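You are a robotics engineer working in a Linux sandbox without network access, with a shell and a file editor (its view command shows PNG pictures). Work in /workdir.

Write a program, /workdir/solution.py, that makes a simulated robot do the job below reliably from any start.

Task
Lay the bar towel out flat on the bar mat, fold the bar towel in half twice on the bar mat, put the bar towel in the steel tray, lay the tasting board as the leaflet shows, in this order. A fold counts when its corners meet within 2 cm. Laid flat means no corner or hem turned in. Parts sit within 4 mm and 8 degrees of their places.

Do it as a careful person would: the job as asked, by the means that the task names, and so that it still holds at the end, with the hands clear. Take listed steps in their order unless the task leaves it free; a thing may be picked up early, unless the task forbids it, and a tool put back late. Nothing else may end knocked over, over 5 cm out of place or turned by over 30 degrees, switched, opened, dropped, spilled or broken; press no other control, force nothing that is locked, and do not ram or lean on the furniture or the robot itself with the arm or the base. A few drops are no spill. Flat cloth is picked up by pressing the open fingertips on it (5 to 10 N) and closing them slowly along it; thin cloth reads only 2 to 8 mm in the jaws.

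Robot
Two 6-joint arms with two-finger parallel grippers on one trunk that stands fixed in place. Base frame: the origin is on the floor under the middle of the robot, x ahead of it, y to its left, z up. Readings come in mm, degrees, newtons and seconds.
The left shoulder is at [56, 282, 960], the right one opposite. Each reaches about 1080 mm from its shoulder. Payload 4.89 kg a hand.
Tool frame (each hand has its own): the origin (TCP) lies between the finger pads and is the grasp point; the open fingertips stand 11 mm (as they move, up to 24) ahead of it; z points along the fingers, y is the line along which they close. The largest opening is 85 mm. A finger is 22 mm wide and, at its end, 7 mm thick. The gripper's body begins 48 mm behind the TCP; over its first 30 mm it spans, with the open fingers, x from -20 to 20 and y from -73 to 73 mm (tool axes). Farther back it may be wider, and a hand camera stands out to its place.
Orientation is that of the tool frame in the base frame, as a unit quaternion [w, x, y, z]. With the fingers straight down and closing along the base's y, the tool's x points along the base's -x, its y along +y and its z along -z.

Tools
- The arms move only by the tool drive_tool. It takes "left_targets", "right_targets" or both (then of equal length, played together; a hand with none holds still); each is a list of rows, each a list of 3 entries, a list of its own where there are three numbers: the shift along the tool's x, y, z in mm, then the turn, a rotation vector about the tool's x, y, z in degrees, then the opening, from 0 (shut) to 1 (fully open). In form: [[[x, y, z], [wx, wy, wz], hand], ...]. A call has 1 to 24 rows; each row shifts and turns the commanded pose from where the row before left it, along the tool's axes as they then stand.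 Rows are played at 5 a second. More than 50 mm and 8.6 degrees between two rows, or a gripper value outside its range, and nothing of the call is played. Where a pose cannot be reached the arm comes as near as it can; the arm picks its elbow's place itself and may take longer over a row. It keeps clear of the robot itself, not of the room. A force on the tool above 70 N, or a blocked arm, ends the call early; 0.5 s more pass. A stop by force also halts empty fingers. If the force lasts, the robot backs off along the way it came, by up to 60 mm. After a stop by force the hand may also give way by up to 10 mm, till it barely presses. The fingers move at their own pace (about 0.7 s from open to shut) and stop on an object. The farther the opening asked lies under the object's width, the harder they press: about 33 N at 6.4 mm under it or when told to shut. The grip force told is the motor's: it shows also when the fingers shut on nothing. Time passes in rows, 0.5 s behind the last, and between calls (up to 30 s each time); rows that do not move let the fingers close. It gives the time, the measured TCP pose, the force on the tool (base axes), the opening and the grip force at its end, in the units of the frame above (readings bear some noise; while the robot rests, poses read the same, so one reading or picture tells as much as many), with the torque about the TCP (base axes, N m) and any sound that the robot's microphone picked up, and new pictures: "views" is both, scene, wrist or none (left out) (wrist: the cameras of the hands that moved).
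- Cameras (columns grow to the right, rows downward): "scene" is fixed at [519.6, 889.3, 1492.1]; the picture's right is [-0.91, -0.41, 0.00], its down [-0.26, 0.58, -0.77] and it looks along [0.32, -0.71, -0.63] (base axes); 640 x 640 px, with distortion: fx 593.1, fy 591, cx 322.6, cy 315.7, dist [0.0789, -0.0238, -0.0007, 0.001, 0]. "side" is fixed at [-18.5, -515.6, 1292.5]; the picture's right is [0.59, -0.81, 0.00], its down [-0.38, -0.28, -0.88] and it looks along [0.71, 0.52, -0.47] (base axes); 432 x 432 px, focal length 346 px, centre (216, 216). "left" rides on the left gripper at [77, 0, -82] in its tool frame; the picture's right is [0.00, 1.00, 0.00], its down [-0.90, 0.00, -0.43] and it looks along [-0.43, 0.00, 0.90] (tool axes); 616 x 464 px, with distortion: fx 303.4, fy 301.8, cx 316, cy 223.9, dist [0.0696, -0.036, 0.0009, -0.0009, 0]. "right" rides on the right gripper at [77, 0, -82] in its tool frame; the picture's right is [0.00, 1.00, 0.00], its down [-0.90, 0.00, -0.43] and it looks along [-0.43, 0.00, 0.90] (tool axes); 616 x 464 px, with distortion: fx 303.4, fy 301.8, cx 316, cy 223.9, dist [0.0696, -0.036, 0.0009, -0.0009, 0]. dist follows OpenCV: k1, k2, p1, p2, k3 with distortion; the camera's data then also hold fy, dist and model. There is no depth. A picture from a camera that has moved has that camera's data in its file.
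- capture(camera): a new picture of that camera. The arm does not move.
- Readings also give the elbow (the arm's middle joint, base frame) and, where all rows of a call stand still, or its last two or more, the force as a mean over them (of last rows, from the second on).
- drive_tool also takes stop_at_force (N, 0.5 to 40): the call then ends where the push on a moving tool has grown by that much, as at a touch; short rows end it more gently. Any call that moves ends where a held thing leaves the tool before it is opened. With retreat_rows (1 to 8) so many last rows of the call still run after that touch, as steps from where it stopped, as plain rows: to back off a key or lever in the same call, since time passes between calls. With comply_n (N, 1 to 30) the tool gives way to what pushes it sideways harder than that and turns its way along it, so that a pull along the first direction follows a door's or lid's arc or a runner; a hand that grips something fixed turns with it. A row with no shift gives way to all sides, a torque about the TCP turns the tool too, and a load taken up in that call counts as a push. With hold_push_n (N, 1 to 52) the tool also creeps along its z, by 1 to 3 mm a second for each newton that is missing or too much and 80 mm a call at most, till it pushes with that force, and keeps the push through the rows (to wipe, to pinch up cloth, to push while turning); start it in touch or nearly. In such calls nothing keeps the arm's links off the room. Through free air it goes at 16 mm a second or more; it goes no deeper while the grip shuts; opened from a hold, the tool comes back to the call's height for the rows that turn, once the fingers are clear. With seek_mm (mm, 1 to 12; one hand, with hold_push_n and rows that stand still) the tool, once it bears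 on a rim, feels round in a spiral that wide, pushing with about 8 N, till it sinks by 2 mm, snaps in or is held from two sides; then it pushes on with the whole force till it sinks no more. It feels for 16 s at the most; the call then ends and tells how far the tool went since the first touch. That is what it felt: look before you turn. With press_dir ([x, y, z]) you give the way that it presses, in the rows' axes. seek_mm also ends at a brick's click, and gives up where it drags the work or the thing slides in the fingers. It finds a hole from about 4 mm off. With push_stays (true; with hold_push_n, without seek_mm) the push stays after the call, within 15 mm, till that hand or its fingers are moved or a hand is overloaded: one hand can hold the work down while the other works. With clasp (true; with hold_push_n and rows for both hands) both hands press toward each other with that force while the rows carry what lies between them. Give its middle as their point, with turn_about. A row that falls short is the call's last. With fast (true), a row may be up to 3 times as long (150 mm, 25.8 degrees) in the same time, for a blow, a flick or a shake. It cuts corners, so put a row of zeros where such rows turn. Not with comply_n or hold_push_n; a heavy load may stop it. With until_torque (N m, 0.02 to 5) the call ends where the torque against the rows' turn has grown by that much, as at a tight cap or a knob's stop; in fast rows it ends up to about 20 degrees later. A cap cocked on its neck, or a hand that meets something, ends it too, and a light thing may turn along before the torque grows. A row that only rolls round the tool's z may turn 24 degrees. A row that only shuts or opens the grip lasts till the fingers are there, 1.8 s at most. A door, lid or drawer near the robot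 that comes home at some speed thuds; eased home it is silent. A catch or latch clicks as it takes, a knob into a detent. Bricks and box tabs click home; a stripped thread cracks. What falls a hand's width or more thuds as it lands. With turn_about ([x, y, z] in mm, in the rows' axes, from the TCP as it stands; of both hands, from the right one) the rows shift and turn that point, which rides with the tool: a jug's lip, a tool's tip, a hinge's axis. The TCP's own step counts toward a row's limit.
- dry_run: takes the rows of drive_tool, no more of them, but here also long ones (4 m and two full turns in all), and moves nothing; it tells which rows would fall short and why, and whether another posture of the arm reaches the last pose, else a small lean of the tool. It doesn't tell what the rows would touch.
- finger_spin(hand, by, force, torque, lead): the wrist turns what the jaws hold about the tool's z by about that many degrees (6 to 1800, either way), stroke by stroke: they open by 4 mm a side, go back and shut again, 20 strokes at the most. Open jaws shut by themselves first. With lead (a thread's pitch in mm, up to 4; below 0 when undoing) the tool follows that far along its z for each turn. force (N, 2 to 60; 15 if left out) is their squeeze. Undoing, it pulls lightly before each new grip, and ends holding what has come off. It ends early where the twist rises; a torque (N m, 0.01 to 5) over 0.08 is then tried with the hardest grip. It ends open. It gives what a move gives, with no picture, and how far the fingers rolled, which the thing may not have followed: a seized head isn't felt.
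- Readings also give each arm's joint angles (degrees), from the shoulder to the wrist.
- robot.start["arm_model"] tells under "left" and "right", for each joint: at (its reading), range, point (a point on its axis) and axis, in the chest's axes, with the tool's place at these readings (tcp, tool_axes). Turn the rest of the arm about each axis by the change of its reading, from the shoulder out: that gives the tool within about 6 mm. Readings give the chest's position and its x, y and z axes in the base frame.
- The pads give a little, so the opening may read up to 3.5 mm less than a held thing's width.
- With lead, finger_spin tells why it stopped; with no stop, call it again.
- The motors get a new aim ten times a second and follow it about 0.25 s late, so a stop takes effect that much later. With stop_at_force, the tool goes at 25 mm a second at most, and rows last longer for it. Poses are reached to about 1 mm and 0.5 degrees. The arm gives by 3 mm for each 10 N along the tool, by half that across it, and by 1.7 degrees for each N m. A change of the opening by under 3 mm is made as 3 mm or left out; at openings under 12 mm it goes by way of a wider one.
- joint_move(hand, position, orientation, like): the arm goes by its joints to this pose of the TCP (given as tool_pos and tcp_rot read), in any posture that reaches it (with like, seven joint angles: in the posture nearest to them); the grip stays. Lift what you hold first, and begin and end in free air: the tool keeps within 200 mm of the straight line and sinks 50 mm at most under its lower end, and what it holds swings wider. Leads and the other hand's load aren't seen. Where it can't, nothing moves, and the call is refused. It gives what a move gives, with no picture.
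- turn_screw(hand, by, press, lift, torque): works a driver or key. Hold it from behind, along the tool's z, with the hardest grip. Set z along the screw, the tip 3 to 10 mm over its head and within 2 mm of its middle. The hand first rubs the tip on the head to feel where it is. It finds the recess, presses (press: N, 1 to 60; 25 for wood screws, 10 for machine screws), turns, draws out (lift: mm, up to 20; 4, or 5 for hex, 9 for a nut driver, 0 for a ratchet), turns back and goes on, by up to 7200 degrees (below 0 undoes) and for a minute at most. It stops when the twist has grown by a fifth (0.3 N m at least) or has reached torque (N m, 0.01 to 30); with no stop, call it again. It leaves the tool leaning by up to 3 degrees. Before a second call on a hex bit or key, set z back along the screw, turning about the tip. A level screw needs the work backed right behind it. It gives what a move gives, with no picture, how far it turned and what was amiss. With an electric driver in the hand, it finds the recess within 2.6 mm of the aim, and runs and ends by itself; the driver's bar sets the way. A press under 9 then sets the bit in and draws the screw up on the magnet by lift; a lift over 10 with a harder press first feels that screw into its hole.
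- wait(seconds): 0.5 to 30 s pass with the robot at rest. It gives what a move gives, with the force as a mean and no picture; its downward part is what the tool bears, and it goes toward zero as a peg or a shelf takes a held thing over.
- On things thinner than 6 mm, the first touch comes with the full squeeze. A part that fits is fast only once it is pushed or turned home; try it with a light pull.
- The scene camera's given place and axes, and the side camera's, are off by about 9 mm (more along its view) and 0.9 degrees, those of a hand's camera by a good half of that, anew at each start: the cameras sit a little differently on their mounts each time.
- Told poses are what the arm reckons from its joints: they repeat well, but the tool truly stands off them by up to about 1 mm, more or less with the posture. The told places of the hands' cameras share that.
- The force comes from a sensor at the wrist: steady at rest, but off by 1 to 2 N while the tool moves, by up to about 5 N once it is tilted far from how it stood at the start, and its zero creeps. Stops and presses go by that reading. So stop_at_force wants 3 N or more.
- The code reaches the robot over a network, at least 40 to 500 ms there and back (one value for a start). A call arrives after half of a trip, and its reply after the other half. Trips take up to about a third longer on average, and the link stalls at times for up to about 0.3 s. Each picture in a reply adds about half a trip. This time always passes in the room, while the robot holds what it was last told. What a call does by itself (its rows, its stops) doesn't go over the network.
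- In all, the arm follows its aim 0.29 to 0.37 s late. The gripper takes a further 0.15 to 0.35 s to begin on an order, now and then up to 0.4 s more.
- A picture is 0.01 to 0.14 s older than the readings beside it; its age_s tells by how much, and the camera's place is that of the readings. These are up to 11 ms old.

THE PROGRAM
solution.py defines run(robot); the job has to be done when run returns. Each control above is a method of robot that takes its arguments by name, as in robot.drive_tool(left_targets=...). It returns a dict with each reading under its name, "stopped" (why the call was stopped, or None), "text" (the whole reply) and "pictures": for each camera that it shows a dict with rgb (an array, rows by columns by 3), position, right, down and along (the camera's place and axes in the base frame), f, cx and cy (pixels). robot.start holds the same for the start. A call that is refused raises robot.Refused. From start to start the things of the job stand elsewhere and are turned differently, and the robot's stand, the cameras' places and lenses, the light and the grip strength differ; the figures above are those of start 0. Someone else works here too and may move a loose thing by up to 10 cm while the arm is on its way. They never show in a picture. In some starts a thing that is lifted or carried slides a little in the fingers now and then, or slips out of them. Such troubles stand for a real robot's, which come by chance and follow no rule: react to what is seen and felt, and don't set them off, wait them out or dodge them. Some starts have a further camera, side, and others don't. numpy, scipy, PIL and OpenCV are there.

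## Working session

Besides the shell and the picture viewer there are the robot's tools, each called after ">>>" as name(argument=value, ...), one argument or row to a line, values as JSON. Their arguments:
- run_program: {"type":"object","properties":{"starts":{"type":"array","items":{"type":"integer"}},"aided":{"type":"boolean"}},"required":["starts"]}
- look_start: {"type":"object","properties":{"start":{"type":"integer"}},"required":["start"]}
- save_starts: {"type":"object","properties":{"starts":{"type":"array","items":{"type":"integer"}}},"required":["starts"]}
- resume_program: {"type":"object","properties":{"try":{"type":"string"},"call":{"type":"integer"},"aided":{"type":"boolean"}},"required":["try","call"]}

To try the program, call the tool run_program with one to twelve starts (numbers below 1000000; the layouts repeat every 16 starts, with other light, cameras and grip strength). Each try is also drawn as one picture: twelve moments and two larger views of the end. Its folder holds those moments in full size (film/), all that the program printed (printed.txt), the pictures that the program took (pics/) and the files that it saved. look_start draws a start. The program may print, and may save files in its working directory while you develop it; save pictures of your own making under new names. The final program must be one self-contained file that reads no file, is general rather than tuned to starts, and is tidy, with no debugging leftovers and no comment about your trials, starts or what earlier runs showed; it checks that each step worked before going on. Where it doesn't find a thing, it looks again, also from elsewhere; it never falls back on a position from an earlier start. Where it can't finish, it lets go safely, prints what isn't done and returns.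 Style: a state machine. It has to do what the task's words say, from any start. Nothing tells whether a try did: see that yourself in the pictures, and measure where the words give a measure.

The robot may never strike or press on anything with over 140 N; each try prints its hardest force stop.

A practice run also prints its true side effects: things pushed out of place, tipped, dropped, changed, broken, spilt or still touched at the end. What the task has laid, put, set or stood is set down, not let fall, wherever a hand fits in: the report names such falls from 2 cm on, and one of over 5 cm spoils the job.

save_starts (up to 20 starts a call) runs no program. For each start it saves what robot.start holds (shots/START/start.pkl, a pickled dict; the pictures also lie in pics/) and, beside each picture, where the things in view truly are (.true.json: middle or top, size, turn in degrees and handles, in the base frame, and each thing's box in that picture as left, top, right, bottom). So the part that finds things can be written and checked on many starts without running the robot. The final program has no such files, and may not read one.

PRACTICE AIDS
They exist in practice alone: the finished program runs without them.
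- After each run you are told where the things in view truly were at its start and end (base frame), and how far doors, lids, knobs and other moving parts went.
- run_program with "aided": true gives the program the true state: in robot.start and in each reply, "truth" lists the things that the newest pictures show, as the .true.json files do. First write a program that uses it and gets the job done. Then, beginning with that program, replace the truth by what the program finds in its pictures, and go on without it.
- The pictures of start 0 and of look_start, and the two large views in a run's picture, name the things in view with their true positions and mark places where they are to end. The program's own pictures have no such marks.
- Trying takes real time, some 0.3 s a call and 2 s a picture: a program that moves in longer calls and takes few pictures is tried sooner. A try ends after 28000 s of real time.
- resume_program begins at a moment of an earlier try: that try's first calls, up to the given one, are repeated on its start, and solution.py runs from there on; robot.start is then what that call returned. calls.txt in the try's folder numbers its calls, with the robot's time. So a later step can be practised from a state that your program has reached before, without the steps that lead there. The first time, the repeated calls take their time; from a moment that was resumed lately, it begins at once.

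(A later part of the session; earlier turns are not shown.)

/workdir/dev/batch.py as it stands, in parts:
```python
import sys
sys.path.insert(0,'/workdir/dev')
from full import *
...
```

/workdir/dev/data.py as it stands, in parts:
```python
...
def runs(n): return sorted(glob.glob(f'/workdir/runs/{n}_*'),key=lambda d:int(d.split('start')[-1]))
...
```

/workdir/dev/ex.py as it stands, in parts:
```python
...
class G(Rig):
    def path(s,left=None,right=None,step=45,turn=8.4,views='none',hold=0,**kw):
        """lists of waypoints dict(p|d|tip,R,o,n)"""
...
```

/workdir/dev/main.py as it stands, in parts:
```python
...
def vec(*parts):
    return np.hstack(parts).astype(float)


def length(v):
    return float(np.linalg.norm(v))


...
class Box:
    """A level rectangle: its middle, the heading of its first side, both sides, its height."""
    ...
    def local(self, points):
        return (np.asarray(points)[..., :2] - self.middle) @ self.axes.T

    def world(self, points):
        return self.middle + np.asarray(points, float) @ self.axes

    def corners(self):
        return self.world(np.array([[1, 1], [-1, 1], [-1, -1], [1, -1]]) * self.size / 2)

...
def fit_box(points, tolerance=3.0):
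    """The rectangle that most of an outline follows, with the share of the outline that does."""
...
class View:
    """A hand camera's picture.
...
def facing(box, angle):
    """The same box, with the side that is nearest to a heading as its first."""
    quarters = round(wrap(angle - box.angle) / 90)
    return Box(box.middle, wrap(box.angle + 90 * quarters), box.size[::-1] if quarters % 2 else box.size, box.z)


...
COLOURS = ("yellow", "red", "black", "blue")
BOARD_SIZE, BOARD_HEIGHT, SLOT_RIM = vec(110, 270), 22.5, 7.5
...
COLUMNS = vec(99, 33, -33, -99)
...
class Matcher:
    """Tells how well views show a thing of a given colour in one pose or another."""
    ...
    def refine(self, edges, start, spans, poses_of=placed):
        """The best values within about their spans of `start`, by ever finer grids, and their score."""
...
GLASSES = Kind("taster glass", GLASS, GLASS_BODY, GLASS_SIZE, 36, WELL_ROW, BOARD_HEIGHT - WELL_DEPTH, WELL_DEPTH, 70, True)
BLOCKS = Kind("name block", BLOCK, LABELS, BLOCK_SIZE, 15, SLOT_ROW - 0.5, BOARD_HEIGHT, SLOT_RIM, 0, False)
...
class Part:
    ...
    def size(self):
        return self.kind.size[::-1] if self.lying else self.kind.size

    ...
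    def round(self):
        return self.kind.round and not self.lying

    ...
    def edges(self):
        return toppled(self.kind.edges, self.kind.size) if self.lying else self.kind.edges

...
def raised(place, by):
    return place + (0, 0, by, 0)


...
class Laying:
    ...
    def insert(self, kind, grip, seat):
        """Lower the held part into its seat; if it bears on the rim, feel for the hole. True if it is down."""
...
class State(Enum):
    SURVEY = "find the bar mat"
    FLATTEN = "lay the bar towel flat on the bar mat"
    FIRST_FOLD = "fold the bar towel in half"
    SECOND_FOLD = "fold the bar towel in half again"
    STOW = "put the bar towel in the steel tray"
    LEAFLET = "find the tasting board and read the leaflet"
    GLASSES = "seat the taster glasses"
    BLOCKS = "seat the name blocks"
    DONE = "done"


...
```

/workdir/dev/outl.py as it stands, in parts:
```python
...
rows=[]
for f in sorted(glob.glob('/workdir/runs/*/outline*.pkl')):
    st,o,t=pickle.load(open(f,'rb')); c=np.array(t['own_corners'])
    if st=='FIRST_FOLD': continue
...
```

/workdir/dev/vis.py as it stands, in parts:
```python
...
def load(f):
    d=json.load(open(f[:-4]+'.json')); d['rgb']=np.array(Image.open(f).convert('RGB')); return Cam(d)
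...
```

View /workdir/view/m.png

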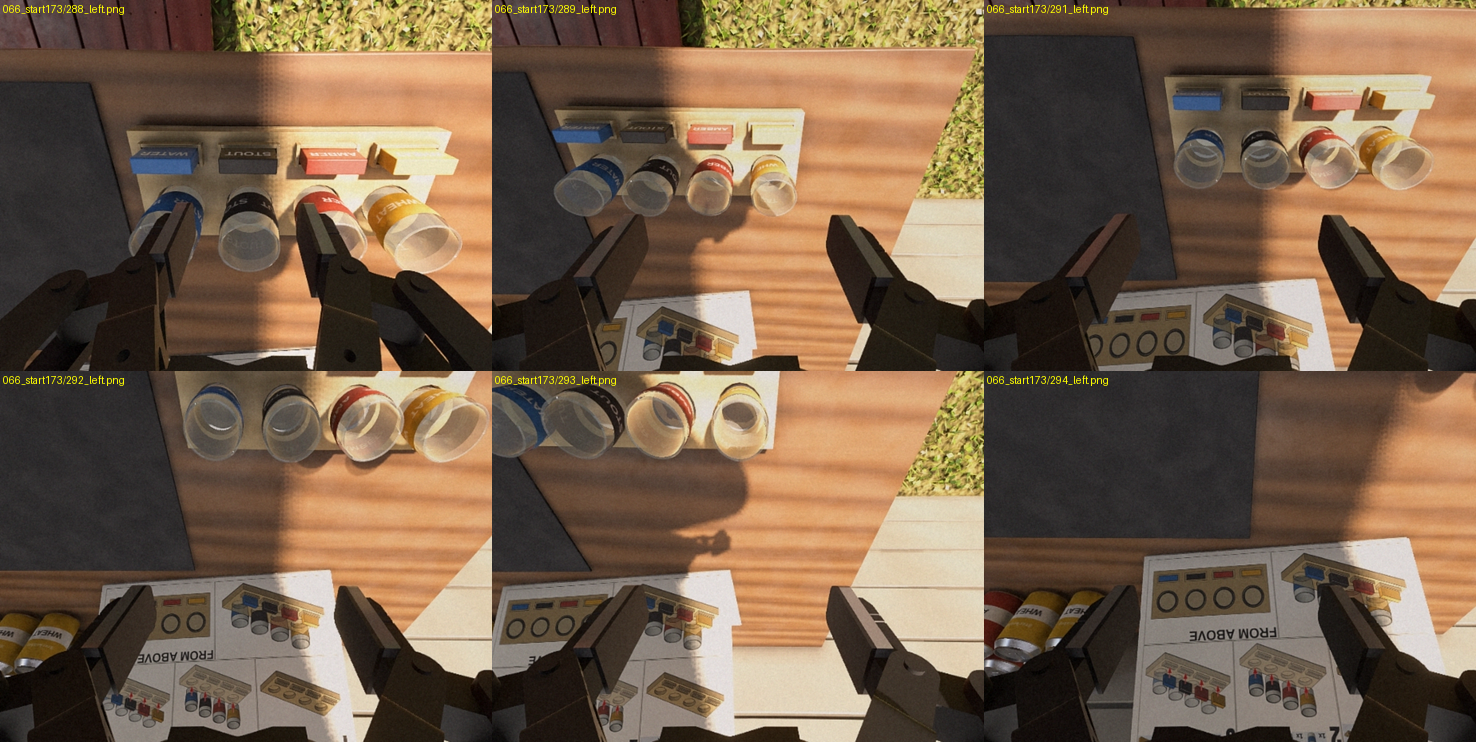

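```bash
cd /workdir; sed -n '/STATE BLOCKS/,$p' runs/066_start172/log.txt | cut -c1-190 | grep -v "  hover" | sed -n '/DROPPED/,$p' | grep -v "found name block [ryb][el][dlu]" | head -120
```

```text
DROPPED 0.85 ([807.0, 460.0, 746.0], -131.0, 90)
1076s #312 board [704.7, 368.8, 739.4, 0.1] 105 o 85.1 84.7
1080s #314 found name block black False [794. 335. 739.  24.] 48 o 85.1 84.7
1080s #314 found name block black True [807. 460. 739. -41.] 81 o 85.1 84.7
1080s #314 TAKE red name block o 85.1 84.7
1084s #315 close red [798. 267. 739.  -7.] 92 o 85.1 84.7
   true red name block ([799.0, 268.0, 756.0], -97.0, 0)
1094s #318 gripped True o 44.8 84.7
1098s #319 in hand [2.2, 1.0] 91 o 44.8 84.7
1098s #319 board [704.7, 368.9, 739.4, 0.1] 100 o 44.8 84.7
1104s #322 down 11.1 [-1. -1.  3.] o 44.8 84.7
   !! 323 the left tool went since the first touch: [-4.0, -0.8, -8.0] | stopped in row 10 (left hand): it sank and bears again, or is held from two sides; the commanded pose is now the meas
1111s #323 sought 3.3 [ 0. -1.  1.] o 44.8 84.7
   put ([668.0, 401.0, 778.0], -90.0, 0) tip [667.1, 401.2, 861.2]
1119s #327 found name block black False [794. 335. 739.  24.] 49 o 85.1 84.7
1119s #327 found name block black True [807. 460. 739. -41.] 80 o 85.1 84.7
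1119s #327 TAKE blue name block o 85.1 84.7
1123s #328 close blue [801. 337. 739.  -0.] 81 o 85.1 84.7
   true blue name block ([801.0, 337.0, 756.0], -89.0, 0)
1132s #331 gripped True o 45.2 84.7
1136s #332 in hand [0.6, 0.4] 95 o 45.2 84.7
1136s #332 board [704.1, 368.8, 739.4, 0.2] 100 o 45.2 84.7
1143s #335 down -0.6 [-0. -1.  4.] o 45.2 84.7
   put ([669.0, 270.0, 778.0], -89.0, 0) tip [669.9, 269.1, 856.8]
1150s #339 found name block black False [794. 465. 739. -40.] 47 o 85.1 84.7
1150s #339 found name block black True [807. 460. 739. -41.] 81 o 85.1 84.7
1150s #339 TAKE black name block o 85.1 84.7
1155s #340 close black [807. 459. 739. -40.] 56 o 85.1 84.7
   true black name block ([807.0, 460.0, 746.0], -131.0, 90)
1164s #343 gripped True o 44.8 84.7
1184s #348 close black [722.  92. 743. -88.] 38 o 84.7 84.7
   true black name block ([725.0, 94.0, 750.0], -180.0, 90)
1187s #349 board [704.2, 368.3, 739.4, 0.3] 105 o 84.7 84.7
1192s #351 found name block black False [719.  71. 739.  55.] 21 o 84.7 84.7
1192s #351 found name block black True [722. 105. 739. -90.] 38 o 84.7 84.7
1192s #351 found name block black False [720. 347. 768. -56.] 38 o 84.7 84.7
1192s #351 found name block black True [712. 334. 760. -83.] 40 o 84.7 84.7
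1199s #353 found name block black False [799. 197. 739. -90.] 39 o 84.7 84.7
1199s #353 found name block black True [793. 182. 739.  -1.] 47 o 84.7 84.7
1199s #353 found name block black False [704. 368. 762.   0.] 0 o 84.7 84.7
1199s #353 found name block black True [704. 368. 762.   0.] 0 o 84.7 84.7
1205s #355 found name block black False [733. 317. 739. -52.] 53 o 84.7 84.7
1205s #355 found name block black True [739. 309. 739. -52.] 58 o 84.7 84.7
1205s #355 found name block black False [725. 327. 751. -15.] 54 o 84.7 84.7
1205s #355 found name block black True [728. 322. 750. -48.] 49 o 84.7 84.7
1212s #357 found name block black False [730. 330. 739.   3.] 47 o 84.7 84.7
1212s #357 found name block black True [657. 266. 739.   3.] 50 o 84.7 84.7
1212s #357 found name block black False [721. 336. 754.  -2.] 60 o 84.7 84.7
1212s #357 found name block black True [649. 269. 767.   4.] 55 o 84.7 84.7
1220s #359 found name block black False [726. 342. 739.  46.] 52 o 84.7 84.7
1220s #359 found name block black True [728. 357. 739. -11.] 45 o 84.7 84.7
1220s #359 found name block black False [724. 338. 747.  44.] 46 o 84.7 84.7
1220s #359 found name block black True [722. 343. 764.  -9.] 46 o 84.7 84.7
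1220s #359 TAKE black name block o 84.7 84.7
1225s #360 close black [751. 300. 739. -66.] 29 o 84.7 84.7
   true black name block ([725.0, 94.0, 750.0], -180.0, 90)
1228s #361 board [704.1, 368.3, 739.4, 0.2] 105 o 84.7 84.7
1232s #363 found name block black False [718.  73. 739.  51.] 24 o 84.7 84.7
1232s #363 found name block black True [953. 188. 739. -89.] 46 o 84.7 84.7
1232s #363 found name block black False [720. 346. 769. -57.] 40 o 84.7 84.7
1232s #363 found name block black True [725. 337. 767. -57.] 40 o 84.7 84.7
1240s #365 found name block black False [796. 197. 739. -90.] 40 o 84.7 84.7
1240s #365 found name block black True [797. 188. 739. -90.] 45 o 84.7 84.7
1240s #365 found name block black False [704. 368. 762.   0.] 0 o 84.7 84.7
1240s #365 found name block black True [704. 368. 762.   0.] 0 o 84.7 84.7
1246s #367 found name block black False [733. 318. 739. -52.] 51 o 84.7 84.7
1246s #367 found name block black True [737. 311. 739. -55.] 58 o 84.7 84.7
1246s #367 found name block black False [725. 328. 750. -16.] 55 o 84.7 84.7
1246s #367 found name block black True [725. 327. 754. -48.] 47 o 84.7 84.7
1252s #369 found name block black False [730. 330. 739.   4.] 47 o 84.7 84.7
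1252s #369 found name block black True [658. 266. 739.   4.] 51 o 84.7 84.7
1252s #369 found name block black False [721. 336. 754.   3.] 61 o 84.7 84.7
1252s #369 found name block black True [652. 269. 761.   4.] 56 o 84.7 84.7
1261s #371 found name block black False [726. 344. 739.  35.] 53 o 84.7 84.7
1261s #371 found name block black True [732. 351. 739.  46.] 46 o 84.7 84.7
1261s #371 found name block black False [723. 339. 747.  34.] 50 o 84.7 84.7
1261s #371 found name block black True [720. 341. 768. -11.] 44 o 84.7 84.7
1261s #371 TAKE black name block o 84.7 84.7
1266s #372 close black [653. 268. 761. 181.] 52 o 84.7 84.7
   true black name block ([725.0, 94.0, 750.0], -180.0, 90)
1276s #375 gripped True o 52.4 84.7
1281s #377 board [704.1, 368.3, 739.4, 0.2] 105 o 85.1 84.7
1286s #379 found name block black False [717. 126. 739. -90.] 36 o 85.1 84.7
1286s #379 found name block black True [953. 188. 739. -88.] 46 o 85.1 84.7
1286s #379 found name block black False [719. 339. 752. -31.] 44 o 85.1 84.7
1286s #379 found name block black True [726. 337. 765. -56.] 40 o 85.1 84.7
1293s #381 found name block black False [797. 197. 739. -90.] 42 o 85.1 84.7
1293s #381 found name block black True [797. 188. 739. -90.] 45 o 85.1 84.7
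1293s #381 found name block black False [704. 368. 762.   0.] 0 o 85.1 84.7
1293s #381 found name block black True [704. 368. 762.   0.] 0 o 85.1 84.7
1299s #383 found name block black False [733. 317. 739. -52.] 51 o 85.1 84.7
1299s #383 found name block black True [738. 310. 739. -52.] 57 o 85.1 84.7
1299s #383 found name block black False [725. 327. 750. -16.] 54 o 85.1 84.7
1299s #383 found name block black True [725. 326. 754. -47.] 47 o 85.1 84.7
1306s #385 found name block black False [730. 330. 739.   2.] 48 o 85.1 84.7
1306s #385 found name block black True [658. 266. 739.   3.] 51 o 85.1 84.7
1306s #385 found name block black False [721. 336. 753.  -0.] 60 o 85.1 84.7
1306s #385 found name block black True [649. 268. 767.   4.] 56 o 85.1 84.7
1314s #387 found name block black False [ 727.  343.  739. -102.] 51 o 85.1 84.7
1314s #387 found name block black True [728. 357. 739. -11.] 46 o 85.1 84.7
1314s #387 found name block black False [723. 339. 746.  34.] 51 o 85.1 84.7
1314s #387 found name block black True [723. 347. 758. -12.] 44 o 85.1 84.7
1314s #387 TAKE black name block o 85.1 84.7
1318s #388 close black [650. 268. 767. 183.] 54 o 85.1 84.7
   true black name block ([725.0, 94.0, 750.0], -180.0, 90)
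1330s #391 gripped True o 33.1 84.7
1336s #393 board [703.9, 368.3, 739.4, 0.3] 105 o 85.1 84.7
1340s #395 found name block black False [716.  73. 739.  57.] 33 o 85.1 84.7
1340s #395 found name block black True [952. 188. 739. -88.] 45 o 85.1 84.7
1340s #395 found name block black False [719. 338. 750. -31.] 43 o 85.1 84.7
1340s #395 found name block black True [725. 337. 766. -55.] 39 o 85.1 84.7
1348s #397 found name block black False [797. 197. 739. -90.] 40 o 85.1 84.7
1348s #397 found name block black True [791. 181. 739.  -0.] 44 o 85.1 84.7
1348s #397 found name block black False [704. 368. 762.   0.] 0 o 85.1 84.7
1348s #397 found name block black True [704. 368. 762.   0.] 0 o 85.1 84.7
1354s #399 found name block black False [734. 319. 739. -52.] 52 o 85.1 84.7
1354s #399 found name block black True [739. 311. 739. -54.] 61 o 85.1 84.7
1354s #399 found name block black False [720. 337. 762. -16.] 52 o 85.1 84.7
1354s #399 found name block black True [726. 327. 755. -46.] 47 o 85.1 84.7
1361s #401 found name block black False [730. 339. 739.  -2.] 47 o 85.1 84.7
```

```bash
cd /workdir; grep -c SLIP runs/*/log.txt | grep -v ":0"; cat > dev/outl1.py <<'E'
import sys,glob,pickle,numpy as np
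sys.path.insert(0,'/workdir/dev'); from main import *
np.set_printoptions(precision=0,suppress=True,linewidth=200)
rows=[]
for f in sorted(glob.glob('/workdir/runs/*/outline*.pkl')):
    st,o,t=pickle.load(open(f,'rb')); c=np.array(t['own_corners'])
    if st!='FIRST_FOLD': continue
    b,share=fit_box(o); b=facing(b,0); l=b.local(o)
    sp=min(max(length((c[0]-c[k])),length(np.subtract(*[c[j] for j in (1,2,3) if j!=k]))) for k in (1,2,3))
    ahead,aside=l.T
    longest = max(np.ptp(ahead[side * aside > side * np.median(aside)]) for side in (1, -1))
    gaps=[np.linalg.norm(o-k,axis=1).min() for k in b.corners()]
    cl=b.local(c[np.argsort(c[:,0])]); 
    rows.append((sp,f"{f[14:26]} {f[-6:-4]} sp {sp:3.0f} share {share:.2f} size {b.size} L {longest:.0f} W {np.ptp(aside):.0f} gaps {np.round(gaps)} top {t['top_z']:.0f} x {cl[:,0]} y {cl[:,1]-b.size[1]/2} z {c[np.argsort(c[:,0])][:,2]-744}"))
for r in sorted(rows): print(r[1])
E
python3 dev/outl1.py; grep "FIRST_FOLD t" runs/066_start170/log.txt runs/066_start171/log.txt | grep ==
```

```text
runs/043_start99/log.txt:1
runs/066_start172/log.txt:1
066_start175 08 sp   5 share 0.96 size [253. 170.] L 256 W 172 gaps [2. 7. 7. 2.] top 752 x [-128. -125.  122.  125.] y [-5. -4. -0. -0.] z [-14. -10.   1.   2.]
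064_start165 08 sp   6 share 0.97 size [251. 166.] L 253 W 169 gaps [5. 4. 9. 1.] top 754 x [-132. -127.  120.  124.] y [ 0. -3.  1. -1.] z [-13. -12.   2.   2.]
066_start168 16 sp   6 share 0.98 size [252. 168.] L 255 W 172 gaps [3. 4. 7. 1.] top 755 x [-130. -128.  125.  125.] y [-3. -4. -4. -2.] z [ -7. -13.   1.   2.]
066_start177 12 sp   6 share 0.97 size [255. 167.] L 260 W 169 gaps [1. 5. 7. 1.] top 754 x [-128. -128.  122.  128.] y [-5. -2. -2. -1.] z [-11. -13.   3.   1.]
064_start162 06 sp   8 share 0.94 size [249. 168.] L 252 W 171 gaps [4. 4. 9. 2.] top 753 x [-133. -128.  117.  119.] y [-2. -1. -3.  0.] z [-20. -14.   1.   2.]
066_start173 07 sp   8 share 0.96 size [253. 166.] L 257 W 169 gaps [3. 9. 8. 0.] top 753 x [-127. -125.  125.  126.] y [-2. -5. -4. -1.] z [-18. -11.   3.   1.]
066_start171 17 sp   8 share 0.97 size [251. 168.] L 254 W 171 gaps [ 5.  3. 10.  0.] top 756 x [-132. -128.  119.  122.] y [-1. -3. -3. -5.] z [-11. -18.   8.   8.]
064_start167 17 sp   9 share 0.97 size [248. 170.] L 252 W 172 gaps [1. 7. 5. 2.] top 752 x [-131. -127.  119.  121.] y [-7. -4. -2. -2.] z [-23. -16.   2.   4.]
066_start170 21 sp   9 share 0.98 size [251. 170.] L 254 W 172 gaps [4. 5. 8. 1.] top 754 x [-126. -122.  123.  124.] y [-0. -4. -4. -3.] z [-14. -21.   3.   1.]
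064_start163 08 sp   9 share 0.97 size [253. 166.] L 257 W 169 gaps [3. 6. 5. 1.] top 755 x [-132. -127.  123.  124.] y [-7. -1.  1.  2.] z [-15. -10.   3.   1.]
066_start172 14 sp  11 share 0.93 size [251. 168.] L 255 W 171 gaps [2. 6. 6. 1.] top 753 x [-131. -128.  119.  125.] y [-2. -4. -3.  0.] z [ -8. -18.   9.   1.]
066_start177 17 sp  11 share 0.98 size [255. 167.] L 257 W 169 gaps [2. 5. 8. 2.] top 755 x [-129. -127.  120.  127.] y [-1. -4. -5. -1.] z [-13. -10.   8.   1.]
064_start157 11 sp  11 share 0.98 size [250. 168.] L 253 W 169 gaps [4. 2. 9. 1.] top 756 x [-131. -126.  121.  124.] y [-1. -4. -5. -3.] z [-12. -21.  10.   1.]
064_start166 10 sp  11 share 0.98 size [249. 168.] L 252 W 172 gaps [5. 4. 8. 0.] top 757 x [-128. -124.  120.  122.] y [ 1.  1.  0. -4.] z [ -9. -19.  10.   9.]
066_start172 07 sp  13 share 0.98 size [251. 168.] L 254 W 171 gaps [4. 3. 8. 7.] top 755 x [-131. -128.  122.  124.] y [ 1. -0. -3. -2.] z [ -7. -20.   1.   2.]
064_start156 07 sp  16 share 0.87 size [246. 168.] L 259 W 172 gaps [2. 6. 8. 1.] top 754 x [-130. -124.  122.  122.] y [ -4. -15.  -3.  -4.] z [-19.  -9.   3.   1.]
066_start176 10 sp  16 share 0.95 size [252. 167.] L 260 W 169 gaps [2. 2. 9. 1.] top 752 x [-135. -129.  120.  126.] y [-2.  1.  0.  0.] z [ -1. -16.   4.   1.]
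066_start179 09 sp  21 share 0.92 size [249. 167.] L 257 W 170 gaps [1. 3. 7. 4.] top 755 x [-133. -126.  121.  123.] y [-4. -4.  0.  1.] z [ -1. -21.   2.   7.]
064_start159 08 sp  24 share 0.97 size [249. 168.] L 257 W 170 gaps [3. 3. 3. 1.] top 755 x [-134. -132.  118.  120.] y [-5. -4. -4. -1.] z [  2. -22.   2.   4.]
066_start170 12 sp  25 share 0.92 size [247. 166.] L 257 W 171 gaps [2. 9. 1. 1.] top 758 x [-128. -123.  109.  123.] y [-23.  -5.   1.  -1.] z [-36. -19.   1.   1.]
066_start178 11 sp  25 share 0.97 size [250. 167.] L 256 W 171 gaps [2. 2. 6. 1.] top 753 x [-131. -123.  122.  124.] y [-2. -2. -3. -0.] z [  3. -21.   4.   7.]
066_start171 08 sp  28 share 0.80 size [255. 166.] L 261 W 174 gaps [16. 11.  1.  4.] top 758 x [-138. -128.  111.  130.] y [-11. -13.  -3. -22.] z [-24.   2.   1.   5.]
runs/066_start170/log.txt:== 12 FIRST_FOLD t380 #121 real836 (569 40 708) (805 65 745) (819 63 745) (574 58 725) open 0.49 top 758
runs/066_start170/log.txt:== 21 FIRST_FOLD t639 #200 real1711 (570 61 730) (819 61 747) (820 62 745) (574 57 723) open 0.49 top 754
runs/066_start171/log.txt:== 8 FIRST_FOLD t309 #92 real717 (832 51 749) (575 65 746) (565 67 720) (814 70 745) open 0.51 top 758
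runs/066_start171/log.txt:== 17 FIRST_FOLD t502 #157 real1334 (819 60 752) (569 62 726) (565 64 733) (816 62 752) open 0.5 top 756
```

```bash
cd /workdir; grep -H -E "drive_tool l \[ ?(8[7-9][0-9]|9[0-9][0-9])\. +-?[0-9]+\. +7[67][0-9]\.\] o0.0" runs/0[56]*/spy.txt | cut -c6-170 | awk '{print}' | head -70; sed -n 50p runs/066_start172/spy.txt
```

```text
058_start132/spy.txt:74 238.0 drive_tool l [895. -63. 772.] o0.0 g21 f[-0.  1.  1.] r [ 630. -101.  773.] o1.2 g26 f[ 0. -0.  2.] 
058_start133/spy.txt:106 371.8 drive_tool l [923.  77. 771.] o0.0 g16 f[-1.  0.  2.] r [ 925. -157.  773.] o0.0 g16 f[1. 0. 0.] 
058_start133/spy.txt:107 374.8 drive_tool l [968.  82. 770.] o0.0 g16 f[-1. -0.  1.] r [ 971. -162.  768.] o0.0 g16 f[-0.  0.  1.] 
058_start133/spy.txt:138 477.6 drive_tool l [916. 132. 768.] o0.0 g16 f[-4.  0.  5.] r [ 913. -183.  769.] o0.0 g17 f[-4.  1.  7.] 
058_start135/spy.txt:90 320.4 drive_tool l [911. 132. 770.] o0.0 g17 f[-6. -1.  7.] r [ 913. -189.  770.] o0.0 g16 f[-4.  0.  8.] 
058_start136/spy.txt:112 367.2 drive_tool l [914. 125. 770.] o0.0 g33 f[-5. -1.  6.] r [ 912. -188.  770.] o0.0 g35 f[-6.  0.  6.] 
058_start136/spy.txt:140 458.0 drive_tool l [915. 127. 769.] o0.0 g35 f[-5. -0.  5.] r [ 910. -184.  770.] o0.0 g35 f[-6.  2.  6.] 
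058_start138/spy.txt:71 240.7 drive_tool l [915. 169. 770.] o0.0 g24 f[-6. -0.  6.] r [ 921. -152.  768.] o0.0 g25 f[-4.  0.  6.] 
058_start139/spy.txt:53 162.1 drive_tool l [906. 132. 769.] o0.0 g24 f[-5. -0.  7.] r [ 907. -193.  770.] o0.0 g24 f[-5.  2.  7.] 
058_start140/spy.txt:61 197.2 drive_tool l [934.  82. 770.] o0.0 g26 f[1. 0. 1.] r [ 936. -144.  773.] o0.0 g23 f[0. 0. 0.] 
058_start140/spy.txt:62 199.6 drive_tool l [967.  88. 770.] o0.0 g26 f[-2.  1.  4.] r [ 971. -149.  769.] o0.0 g24 f[-3.  0.  3.] 
058_start140/spy.txt:77 247.7 drive_tool l [929. 121. 770.] o0.0 g26 f[-5. -1.  7.] r [ 898. -205.  768.] o0.0 g22 f[-5.  1.  6.] 
058_start140/spy.txt:98 323.3 drive_tool l [912. 129. 769.] o0.0 g26 f[-6. -1.  7.] r [ 899. -195.  769.] o0.0 g24 f[-6.  1.  6.] 
058_start140/spy.txt:113 371.3 drive_tool l [915. 133. 768.] o0.0 g24 f[-6.  0.  7.] r [ 904. -195.  768.] o0.0 g25 f[-5.  0.  5.] 
058_start140/spy.txt:154 508.6 drive_tool l [926. 137. 768.] o0.0 g25 f[-6.  0.  7.] r [ 910. -186.  768.] o0.0 g23 f[-6. -1.  6.] 
058_start141/spy.txt:84 279.9 drive_tool l [915.  85. 772.] o0.0 g19 f[-1. -1.  1.] r [ 915. -149.  771.] o0.0 g18 f[-0.  0. -1.] 
058_start141/spy.txt:85 283.0 drive_tool l [963.  90. 772.] o0.0 g19 f[-3. -1.  4.] r [ 964. -153.  769.] o0.0 g18 f[-2. -0.  2.] 
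058_start141/spy.txt:100 330.0 drive_tool l [904. 130. 770.] o0.0 g20 f[-5. -0.  5.] r [ 906. -183.  770.] o0.0 g21 f[-5.  1.  7.] 
058_start142/spy.txt:49 138.8 drive_tool l [908. 132. 770.] o0.0 g34 f[-6.  0.  7.] r [ 905. -192.  769.] o0.0 g35 f[-3.  1.  5.] 
060_start144/spy.txt:79 283.0 drive_tool l [920.  89. 771.] o0.0 g36 f[ 0.  0. -0.] r [ 920. -144.  772.] o0.0 g35 f[-0.  0.  0.] 
060_start144/spy.txt:80 286.0 drive_tool l [966.  92. 769.] o0.0 g36 f[-3. -1.  4.] r [ 965. -148.  771.] o0.0 g36 f[-3.  1.  3.] 
060_start144/spy.txt:94 333.1 drive_tool l [907. 139. 769.] o0.0 g33 f[-4. -1.  6.] r [ 905. -184.  770.] o0.0 g36 f[-6.  1.  7.] 
060_start145/spy.txt:80 270.4 drive_tool l [920. 142. 769.] o0.0 g24 f[-6.  1.  6.] r [ 898. -180.  770.] o0.0 g26 f[-4.  1.  6.] 
060_start145/spy.txt:114 385.9 drive_tool l [917. 132. 769.] o0.0 g26 f[-5. -0.  6.] r [ 916. -187.  770.] o0.0 g25 f[-5.  0.  6.] 
060_start146/spy.txt:59 195.4 drive_tool l [926.  35. 771.] o0.0 g28 f[ 0. -0. -0.] r [ 919. -188.  771.] o0.0 g28 f[ 2. -1.  0.] 
060_start146/spy.txt:60 197.9 drive_tool l [966.  39. 768.] o0.0 g28 f[ 0. -0.  1.] r [ 959. -194.  769.] o0.0 g28 f[ 1. -0. -0.] 
060_start148/spy.txt:77 238.7 drive_tool l [893.  81. 772.] o0.0 g23 f[0. 0. 1.] r [ 878. -156.  772.] o0.0 g24 f[ 1. -0.  1.] 
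060_start148/spy.txt:78 242.0 drive_tool l [963.  82. 770.] o0.0 g23 f[-0.  0.  1.] r [ 949. -165.  768.] o0.0 g24 f[-0. -0.  2.] 
060_start148/spy.txt:125 405.7 drive_tool l [935.  88. 771.] o0.0 g22 f[-0. -1.  3.] r [ 936. -155.  773.] o0.0 g24 f[-0. -0.  0.] 
060_start148/spy.txt:126 408.2 drive_tool l [967.  93. 771.] o0.0 g22 f[-4. -1.  5.] r [ 970. -160.  768.] o0.0 g24 f[-1. -0.  0.] 
060_start150/spy.txt:73 247.2 drive_tool l [931.  72. 770.] o0.0 g34 f[-0.  1.  0.] r [ 918. -168.  772.] o0.0 g32 f[-0. -0.  1.] 
060_start150/spy.txt:74 249.6 drive_tool l [962.  75. 770.] o0.0 g34 f[-1.  1. -0.] r [ 949. -175.  771.] o0.0 g33 f[-0. -0.  0.] 
060_start152/spy.txt:26 79.3 drive_tool l [878.  75. 770.] o0.0 g8 f[ 1. -1.  3.] r [ 786. -119.  772.] o4.4 g16 f[1. 0. 3.] 
060_start152/spy.txt:27 81.5 drive_tool l [878.  75. 772.] o0.0 g19 f[ 0. -0.  0.] r [ 785. -119.  772.] o3.1 g24 f[-0.  0.  0.] 
060_start154/spy.txt:88 300.2 drive_tool l [910. 133. 768.] o0.0 g34 f[-6. -0.  6.] r [ 910. -195.  768.] o0.0 g31 f[-7.  2.  7.] 
060_start155/spy.txt:58 194.8 drive_tool l [928.  68. 771.] o0.0 g25 f[-1. -0. -1.] r [ 914. -158.  769.] o0.0 g25 f[0. 1. 0.] 
060_start155/spy.txt:59 197.4 drive_tool l [964.  71. 768.] o0.0 g24 f[-1. -1.  1.] r [ 950. -165.  768.] o0.0 g25 f[0. 1. 0.] 
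064_start157/spy.txt:102 338.3 drive_tool l [921. 114. 769.] o0.0 g18 f[-3. -0.  5.] r [ 915. -212.  768.] o0.0 g20 f[-6.  0.  6.] 
064_start158/spy.txt:136 398.2 drive_tool l [915. 129. 768.] o0.0 g17 f[-6. -1.  6.] r [ 910. -196.  768.] o0.0 g20 f[-5.  0.  6.] 
064_start159/spy.txt:60 170.8 drive_tool l [873. 156. 770.] o0.0 g21 f[-5. -1.  6.] r [ 909. -154.  770.] o0.0 g23 f[-4. -1.  7.] 
064_start160/spy.txt:27 79.4 drive_tool l [880.  28. 772.] o0.0 g27 f[-0.  0.  3.] r [ 767. -128.  775.] o4.4 g34 f[-0. -1.  4.] 
064_start163/spy.txt:62 218.2 drive_tool l [896.  90. 772.] o0.0 g34 f[-1.  0. -1.] r [ 916. -138.  772.] o0.0 g34 f[ 1. -0.  0.] 
064_start163/spy.txt:63 221.3 drive_tool l [946. 100. 770.] o0.0 g34 f[-5.  0.  5.] r [ 966. -138.  769.] o0.0 g34 f[ 0. -0.  1.] 
064_start164/spy.txt:107 367.2 drive_tool l [933.  72. 772.] o0.0 g25 f[ 2. -0. -2.] r [ 919. -164.  772.] o0.0 g25 f[ 0. -0.  0.] 
064_start164/spy.txt:108 369.9 drive_tool l [968.  72. 771.] o0.0 g24 f[-2. -2.  4.] r [ 953. -170.  770.] o0.0 g24 f[-4.  2.  5.] 
064_start165/spy.txt:77 256.0 drive_tool l [922.  89. 772.] o0.0 g26 f[1. 0. 2.] r [ 909. -147.  772.] o0.0 g28 f[-1. -1. -1.] 
064_start165/spy.txt:78 258.8 drive_tool l [966.  92. 772.] o0.0 g26 f[-3. -0.  5.] r [ 953. -154.  769.] o0.0 g28 f[-2.  0.  2.] 
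064_start166/spy.txt:61 192.2 drive_tool l [916.  68. 771.] o0.0 g32 f[0. 0. 1.] r [ 915. -168.  772.] o0.0 g31 f[-1.  0.  1.] 
064_start166/spy.txt:62 195.1 drive_tool l [965.  72. 770.] o0.0 g32 f[-2.  0.  4.] r [ 965. -173.  769.] o0.0 g32 f[-0.  1.  0.] 
064_start167/spy.txt:72 231.9 drive_tool l [934.  89. 772.] o0.0 g24 f[ 1.  0. -0.] r [ 939. -152.  772.] o0.0 g27 f[ 0. -0.  0.] 
064_start167/spy.txt:73 234.5 drive_tool l [964.  94. 769.] o0.0 g23 f[-3.  0.  2.] r [ 969. -156.  769.] o0.0 g26 f[-1.  0.  2.] 
064_start167/spy.txt:100 325.9 drive_tool l [927. 140. 768.] o0.0 g24 f[-5.  1.  5.] r [ 923. -179.  769.] o0.0 g24 f[-6.  0.  6.] 
064_start167/spy.txt:146 473.2 drive_tool l [912. 134. 770.] o0.0 g26 f[-3. -0.  6.] r [ 916. -188.  769.] o0.0 g26 f[-6.  1.  5.] 
066_start168/spy.txt:98 289.7 drive_tool l [934.  73. 770.] o0.0 g22 f[1. 0. 0.] r [ 921. -166.  772.] o0.0 g22 f[-0.  1.  1.] 
066_start168/spy.txt:99 291.9 drive_tool l [964.  77. 770.] o0.0 g22 f[-4.  1.  4.] r [ 951. -172.  770.] o0.0 g21 f[-3.  1.  4.] 
066_start168/spy.txt:145 426.2 drive_tool l [911. 132. 770.] o0.0 g21 f[-5. -1.  5.] r [ 906. -182.  769.] o0.0 g19 f[-5. -0.  7.] 
066_start169/spy.txt:80 238.6 drive_tool l [906. 136. 769.] o0.0 g26 f[-5. -1.  6.] r [ 910. -188.  770.] o0.0 g26 f[-6.  0.  6.] 
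066_start169/spy.txt:140 404.9 drive_tool l [911. 139. 769.] o0.0 g26 f[-4.  0.  6.] r [ 915. -179.  770.] o0.0 g24 f[-4.  1.  7.] 
066_start169/spy.txt:182 525.9 drive_tool l [912. 134. 769.] o0.0 g25 f[-6. -0.  7.] r [ 911. -185.  770.] o0.0 g26 f[-6.  0.  7.] 
066_start169/spy.txt:227 655.9 drive_tool l [909. 136. 768.] o0.0 g25 f[-6. -1.  8.] r [ 915. -184.  770.] o0.0 g24 f[-4.  0.  6.] 
066_start169/spy.txt:242 702.6 drive_tool l [938.  85. 770.] o0.0 g27 f[-1. -1. -1.] r [ 933. -152.  772.] o0.0 g23 f[1. 0. 1.] 
066_start169/spy.txt:243 704.9 drive_tool l [968.  89. 769.] o0.0 g26 f[-5. -0.  4.] r [ 962. -158.  770.] o0.0 g23 f[-3.  0.  3.] 
066_start170/spy.txt:110 346.6 drive_tool l [907. 142. 769.] o0.0 g19 f[-5. -1.  7.] r [ 912. -185.  769.] o0.0 g20 f[-7.  0.  8.] 
066_start171/spy.txt:81 274.1 drive_tool l [934.  94. 772.] o0.0 g36 f[0. 0. 1.] r [ 929. -139.  772.] o0.0 g32 f[-0.  0.  1.] 
066_start171/spy.txt:82 276.6 drive_tool l [969.  96. 770.] o0.0 g35 f[-3. -0.  4.] r [ 963. -145.  770.] o0.0 g32 f[-1.  0.  2.] 
066_start171/spy.txt:116 385.4 drive_tool l [922.  92. 770.] o0.0 g36 f[0. 0. 1.] r [ 918. -144.  772.] o0.0 g35 f[0. 0. 0.] 
066_start171/spy.txt:117 388.1 drive_tool l [966.  96. 770.] o0.0 g36 f[-2. -0.  3.] r [ 963. -149.  769.] o0.0 g35 f[-2.  2.  3.] 
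066_start171/spy.txt:132 431.5 drive_tool l [914. 139. 768.] o0.0 g34 f[-6.  1.  5.] r [ 913. -181.  769.] o0.0 g36 f[-5.  1.  7.] 
066_start172/spy.txt:50 158.9 drive_tool l [903. 118. 770.] o0.0 g22 f[ 1. -1.  2.] r [ 906. -201.  768.] o0.0 g25 f[-0. -1.  0.] stopped in row 13 (right hand): the
066_start174/spy.txt:78 244.5 drive_tool l [910. 154. 770.] o0.0 g30 f[-5. -2.  7.] r [ 926. -160.  769.] o0.0 g30 f[-5. -0.  6.] 
50 158.9 drive_tool l [903. 118. 770.] o0.0 g22 f[ 1. -1.  2.] r [ 906. -201.  768.] o0.0 g25 f[-0. -1.  0.] stopped in row 13 (right hand): the force on the tool passed its limit at 70 N (the readings are from after the stop); the commanded pose is now the measured one
```

```bash
cd /workdir; cat dev/data.py | head -40; cat dev/build.py; cat runs/066_start173/pics/289_left.json | head -c 700; grep -n "check taster glass yellow\|check name block yellow" runs/066_*/log.txt
```

```text
import json,glob,pickle,numpy as np
from PIL import Image
from vis import grid,label
np.set_printoptions(precision=1,suppress=True,linewidth=170)
def pic(f):
    d=json.load(open(f[:-4]+'.json')); d['rgb']=np.array(Image.open(f).convert('RGB')); return d
def pics(d,h): return [pic(f) for f in sorted(glob.glob(f'{d}/pics/*_{h}.png'))]
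def runs(n): return sorted(glob.glob(f'/workdir/runs/{n}_*'),key=lambda d:int(d.split('start')[-1]))
def show(plan,img=None,gain=1.0):
    "far at top, left at left"
    a=plan.rgb if img is None else img
    a=np.clip(a*gain,0,255).astype('uint8')
    if a.ndim==2: a=np.dstack([a]*3)
    return np.ascontiguousarray(a.transpose(1,0,2)[::-1,::-1])
def px(plan,p):
    c=(np.asarray(p)[:2]-plan.origin)/plan.step; H,W=plan.rgb.shape[:2]
    return (int(round(H-1-c[1])),int(round(W-1-c[0])))
import glob
open('/workdir/dev/main.py','w').write(''.join(open(f).read() for f in sorted(glob.glob('/workdir/src/[a-z]_*.py'))).rstrip()+'\n')
{"position": [576.4, 436.1, 1029.3], "right": [0.0033, 1.0, -0.0015], "down": [0.8711, -0.0022, 0.4911], "along": [0.4911, -0.0029, -0.8711], "f": 303.4, "cx": 316.0, "cy": 223.9, "fy": 301.8, "dist": [0.0696, -0.036, 0.0009, -0.0009, 0], "model": "radial", "age_s": 0.05}runs/066_start168/log.txt:167:727s #256 check taster glass yellow 40 27 o 85.2 84.9
runs/066_start168/log.txt:196:774s #276 check taster glass yellow 73 51 o 85.2 84.9
runs/066_start168/log.txt:272:932s #344 check name block yellow 90 74 o 84.9 84.9
runs/066_start170/log.txt:197:907s #297 check taster glass yellow 78 50 o 85.1 85.1
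runs/066_start170/log.txt:252:1038s #349 check name block yellow 91 80 o 85.1 85.1
runs/066_start172/log.txt:236:1014s #290 check taster glass yellow 78 52 o 85.1 84.7
runs/066_start173/log.txt:131:541s #184 check taster glass yellow 58 41 o 84.7 85.2
runs/066_start173/log.txt:214:697s #244 check name block yellow 26 20 o 85.2 85.2
runs/066_start175/log.txt:125:582s #183 check taster glass yellow 75 52 o 84.7 85.1
runs/066_start175/log.txt:191:719s #236 check name block yellow 92 82 o 84.7 85.1
runs/066_start178/log.txt:177:795s #249 check taster glass yellow 75 50 o 84.8 85.2
runs/066_start178/log.txt:228:916s #299 check name block yellow 92 77 o 84.8 85.2
runs/066_start179/log.txt:159:612s #206 check taster glass yellow 78 51 o 85.2 85.2
runs/066_start179/log.txt:216:746s #259 check name block yellow 93 82 o 85.2 85.2
```

```bash
cd /workdir; sed -n 140,200p runs/066_start168/log.txt | cut -c1-170 | grep -v "  hover\|found"; cat > dev/t_empty.py <<'E'
import sys; sys.path.insert(0,'/workdir/dev')
from main import *; from data import *
order=COLOURS
for d in runs('066'):
    if 'check taster' not in open(d+'/log.txt').read(): continue
    mat,mounts,bal=pickle.load(open(d+'/cal.pkl','rb'))
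    P=[(f,json.load(open(f[:-4]+'.json'))) for f in sorted(glob.glob(d+'/pics/*_left.png'))]
    idx=[i for i,(f,p) in enumerate(P[:-1]) if length(vec(p['position'])-(576,436,1029))<8 and abs(P[i+1][1]['position'][1]-305)<10]
    board=Box(vec(705,370),0,BOARD_SIZE,740)
    for i in idx:
        views=[View(pic(P[j][0]),mounts['left'],bal['left']) for j in (i,i+1)]
        out=[]
        for kind in (GLASSES,BLOCKS):
          shown=kind.edges[kind.edges[:,0,2]>kind.depth]
          for c,y in zip(order,COLUMNS):
            seat=vec(board.world((kind.row,y)),740+kind.floor,0); m=Matcher(views,c)
            out.append('%d/%d'%(100*m.refine(shown,seat,(2,2,0,0))[1],100*m.refine(shown,raised(seat,kind.depth),(4,4,0,0))[1]))
        print(d[-3:],P[i][0][-12:],*out)
E
python3 dev/t_empty.py
```

```text
640s #224 in hand [-0.6, 2.8] 82 o 44.7 84.9
640s #224 board [703.1, 370.3, 739.4, 0.0] 99 o 44.7 84.9
646s #227 down 0.1 [-1. -0.  2.] o 44.7 84.9
   put ([724.0, 338.0, 786.0], -64.0, 0) tip [723.4, 336.1, 865.3]
654s #231 TAKE blue taster glass o 85.2 84.9
657s #232 close blue [965. 420. 739.   0.] 75 o 85.2 84.9
   true blue taster glass ([967.0, 418.0, 776.0], -104.0, 0)
665s #235 gripped True o 44.7 84.9
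670s #236 in hand [-3.1, 2.1] 85 o 44.4 84.9
670s #236 board [703.4, 370.6, 739.4, 0.0] 95 o 44.4 84.9
676s #239 down -3.9 [-0.  1.  4.] o 44.4 84.9
   put ([724.0, 270.0, 786.0], -35.0, 0) tip [722.2, 268.6, 860.4]
684s #243 TAKE yellow taster glass o 84.9 84.9
686s #244 close yellow [845. 371. 739.   0.] 75 o 84.9 84.9
   true yellow taster glass ([847.0, 370.0, 776.0], -103.0, 0)
693s #247 gripped True o 44.7 84.9
697s #248 in hand [-1.2, 1.9] 80 o 44.7 84.9
697s #248 board [703.1, 370.3, 739.4, -0.3] 97 o 44.7 84.9
703s #251 down 4.8 [-0. -0.  5.] o 44.7 84.9
   !! 252 the left tool went since the first touch: [-7.4, -1.2, -4.8]
720s #252 sought -0.1 [-0.  3.  6.] o 44.7 84.9
   put ([716.0, 468.0, 786.0], -32.0, 0) tip [714.6, 465.0, 862.9]
727s #256 check taster glass yellow 40 27 o 85.2 84.9
727s #256 check taster glass red 66 30 o 85.2 84.9
727s #256 check taster glass black 79 45 o 85.2 84.9
727s #256 check taster glass blue 71 49 o 85.2 84.9
STATE GLASSES t727 #256 real1755
745s #264 TAKE yellow taster glass o 85.2 84.9
748s #265 close yellow [715. 470. 748.   0.] 72 o 85.2 84.9
   true yellow taster glass ([716.0, 468.0, 786.0], -32.0, 0)
756s #268 gripped True o 44.7 84.9
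761s #269 in hand [-0.6, 2.2] 82 o 44.7 84.9
761s #269 board [699.0, 369.0, 739.4, 1.0] 94 o 44.7 84.9
767s #272 down -1.0 [-0. -1.  5.] o 44.7 84.9
   put ([718.0, 469.0, 786.0], 85.0, 0) tip [716.7, 467.3, 862.9]
774s #276 check taster glass yellow 73 51 o 85.2 84.9
774s #276 check taster glass red 66 38 o 85.2 84.9
774s #276 check taster glass black 80 52 o 85.2 84.9
774s #276 check taster glass blue 69 48 o 85.2 84.9
STATE BLOCKS t774 #276 real1823
168 302_left.png 18/28 55/30 77/26 69/26 14/13 10/16 16/16 15/14
170 348_left.png 77/49 73/43 82/51 78/46 19/14 17/19 20/22 16/13
170 402_left.png 76/49 74/44 83/51 79/50 91/78 88/66 84/69 85/75
172 341_left.png 77/45 67/41 81/48 70/46 17/17 15/20 18/30 15/19
173 225_left.png 57/31 67/36 72/43 75/38 15/16 17/11 18/28 15/17
173 289_left.png 67/35 71/40 77/52 75/38 25/20 55/45 77/65 87/68
175 224_left.png 75/50 69/28 81/51 71/46 14/12 17/11 23/21 13/13
175 281_left.png 72/51 69/28 82/53 73/48 92/79 87/71 80/68 86/75
178 297_left.png 76/49 71/30 87/50 76/44 16/12 15/15 21/28 15/14
178 350_left.png 76/49 71/29 87/51 76/45 91/77 85/54 84/61 86/66
179 248_left.png 77/47 71/43 83/49 76/48 18/15 15/17 19/17 15/16
179 305_left.png 77/51 72/44 84/52 77/50 92/81 85/62 84/66 87/77
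```

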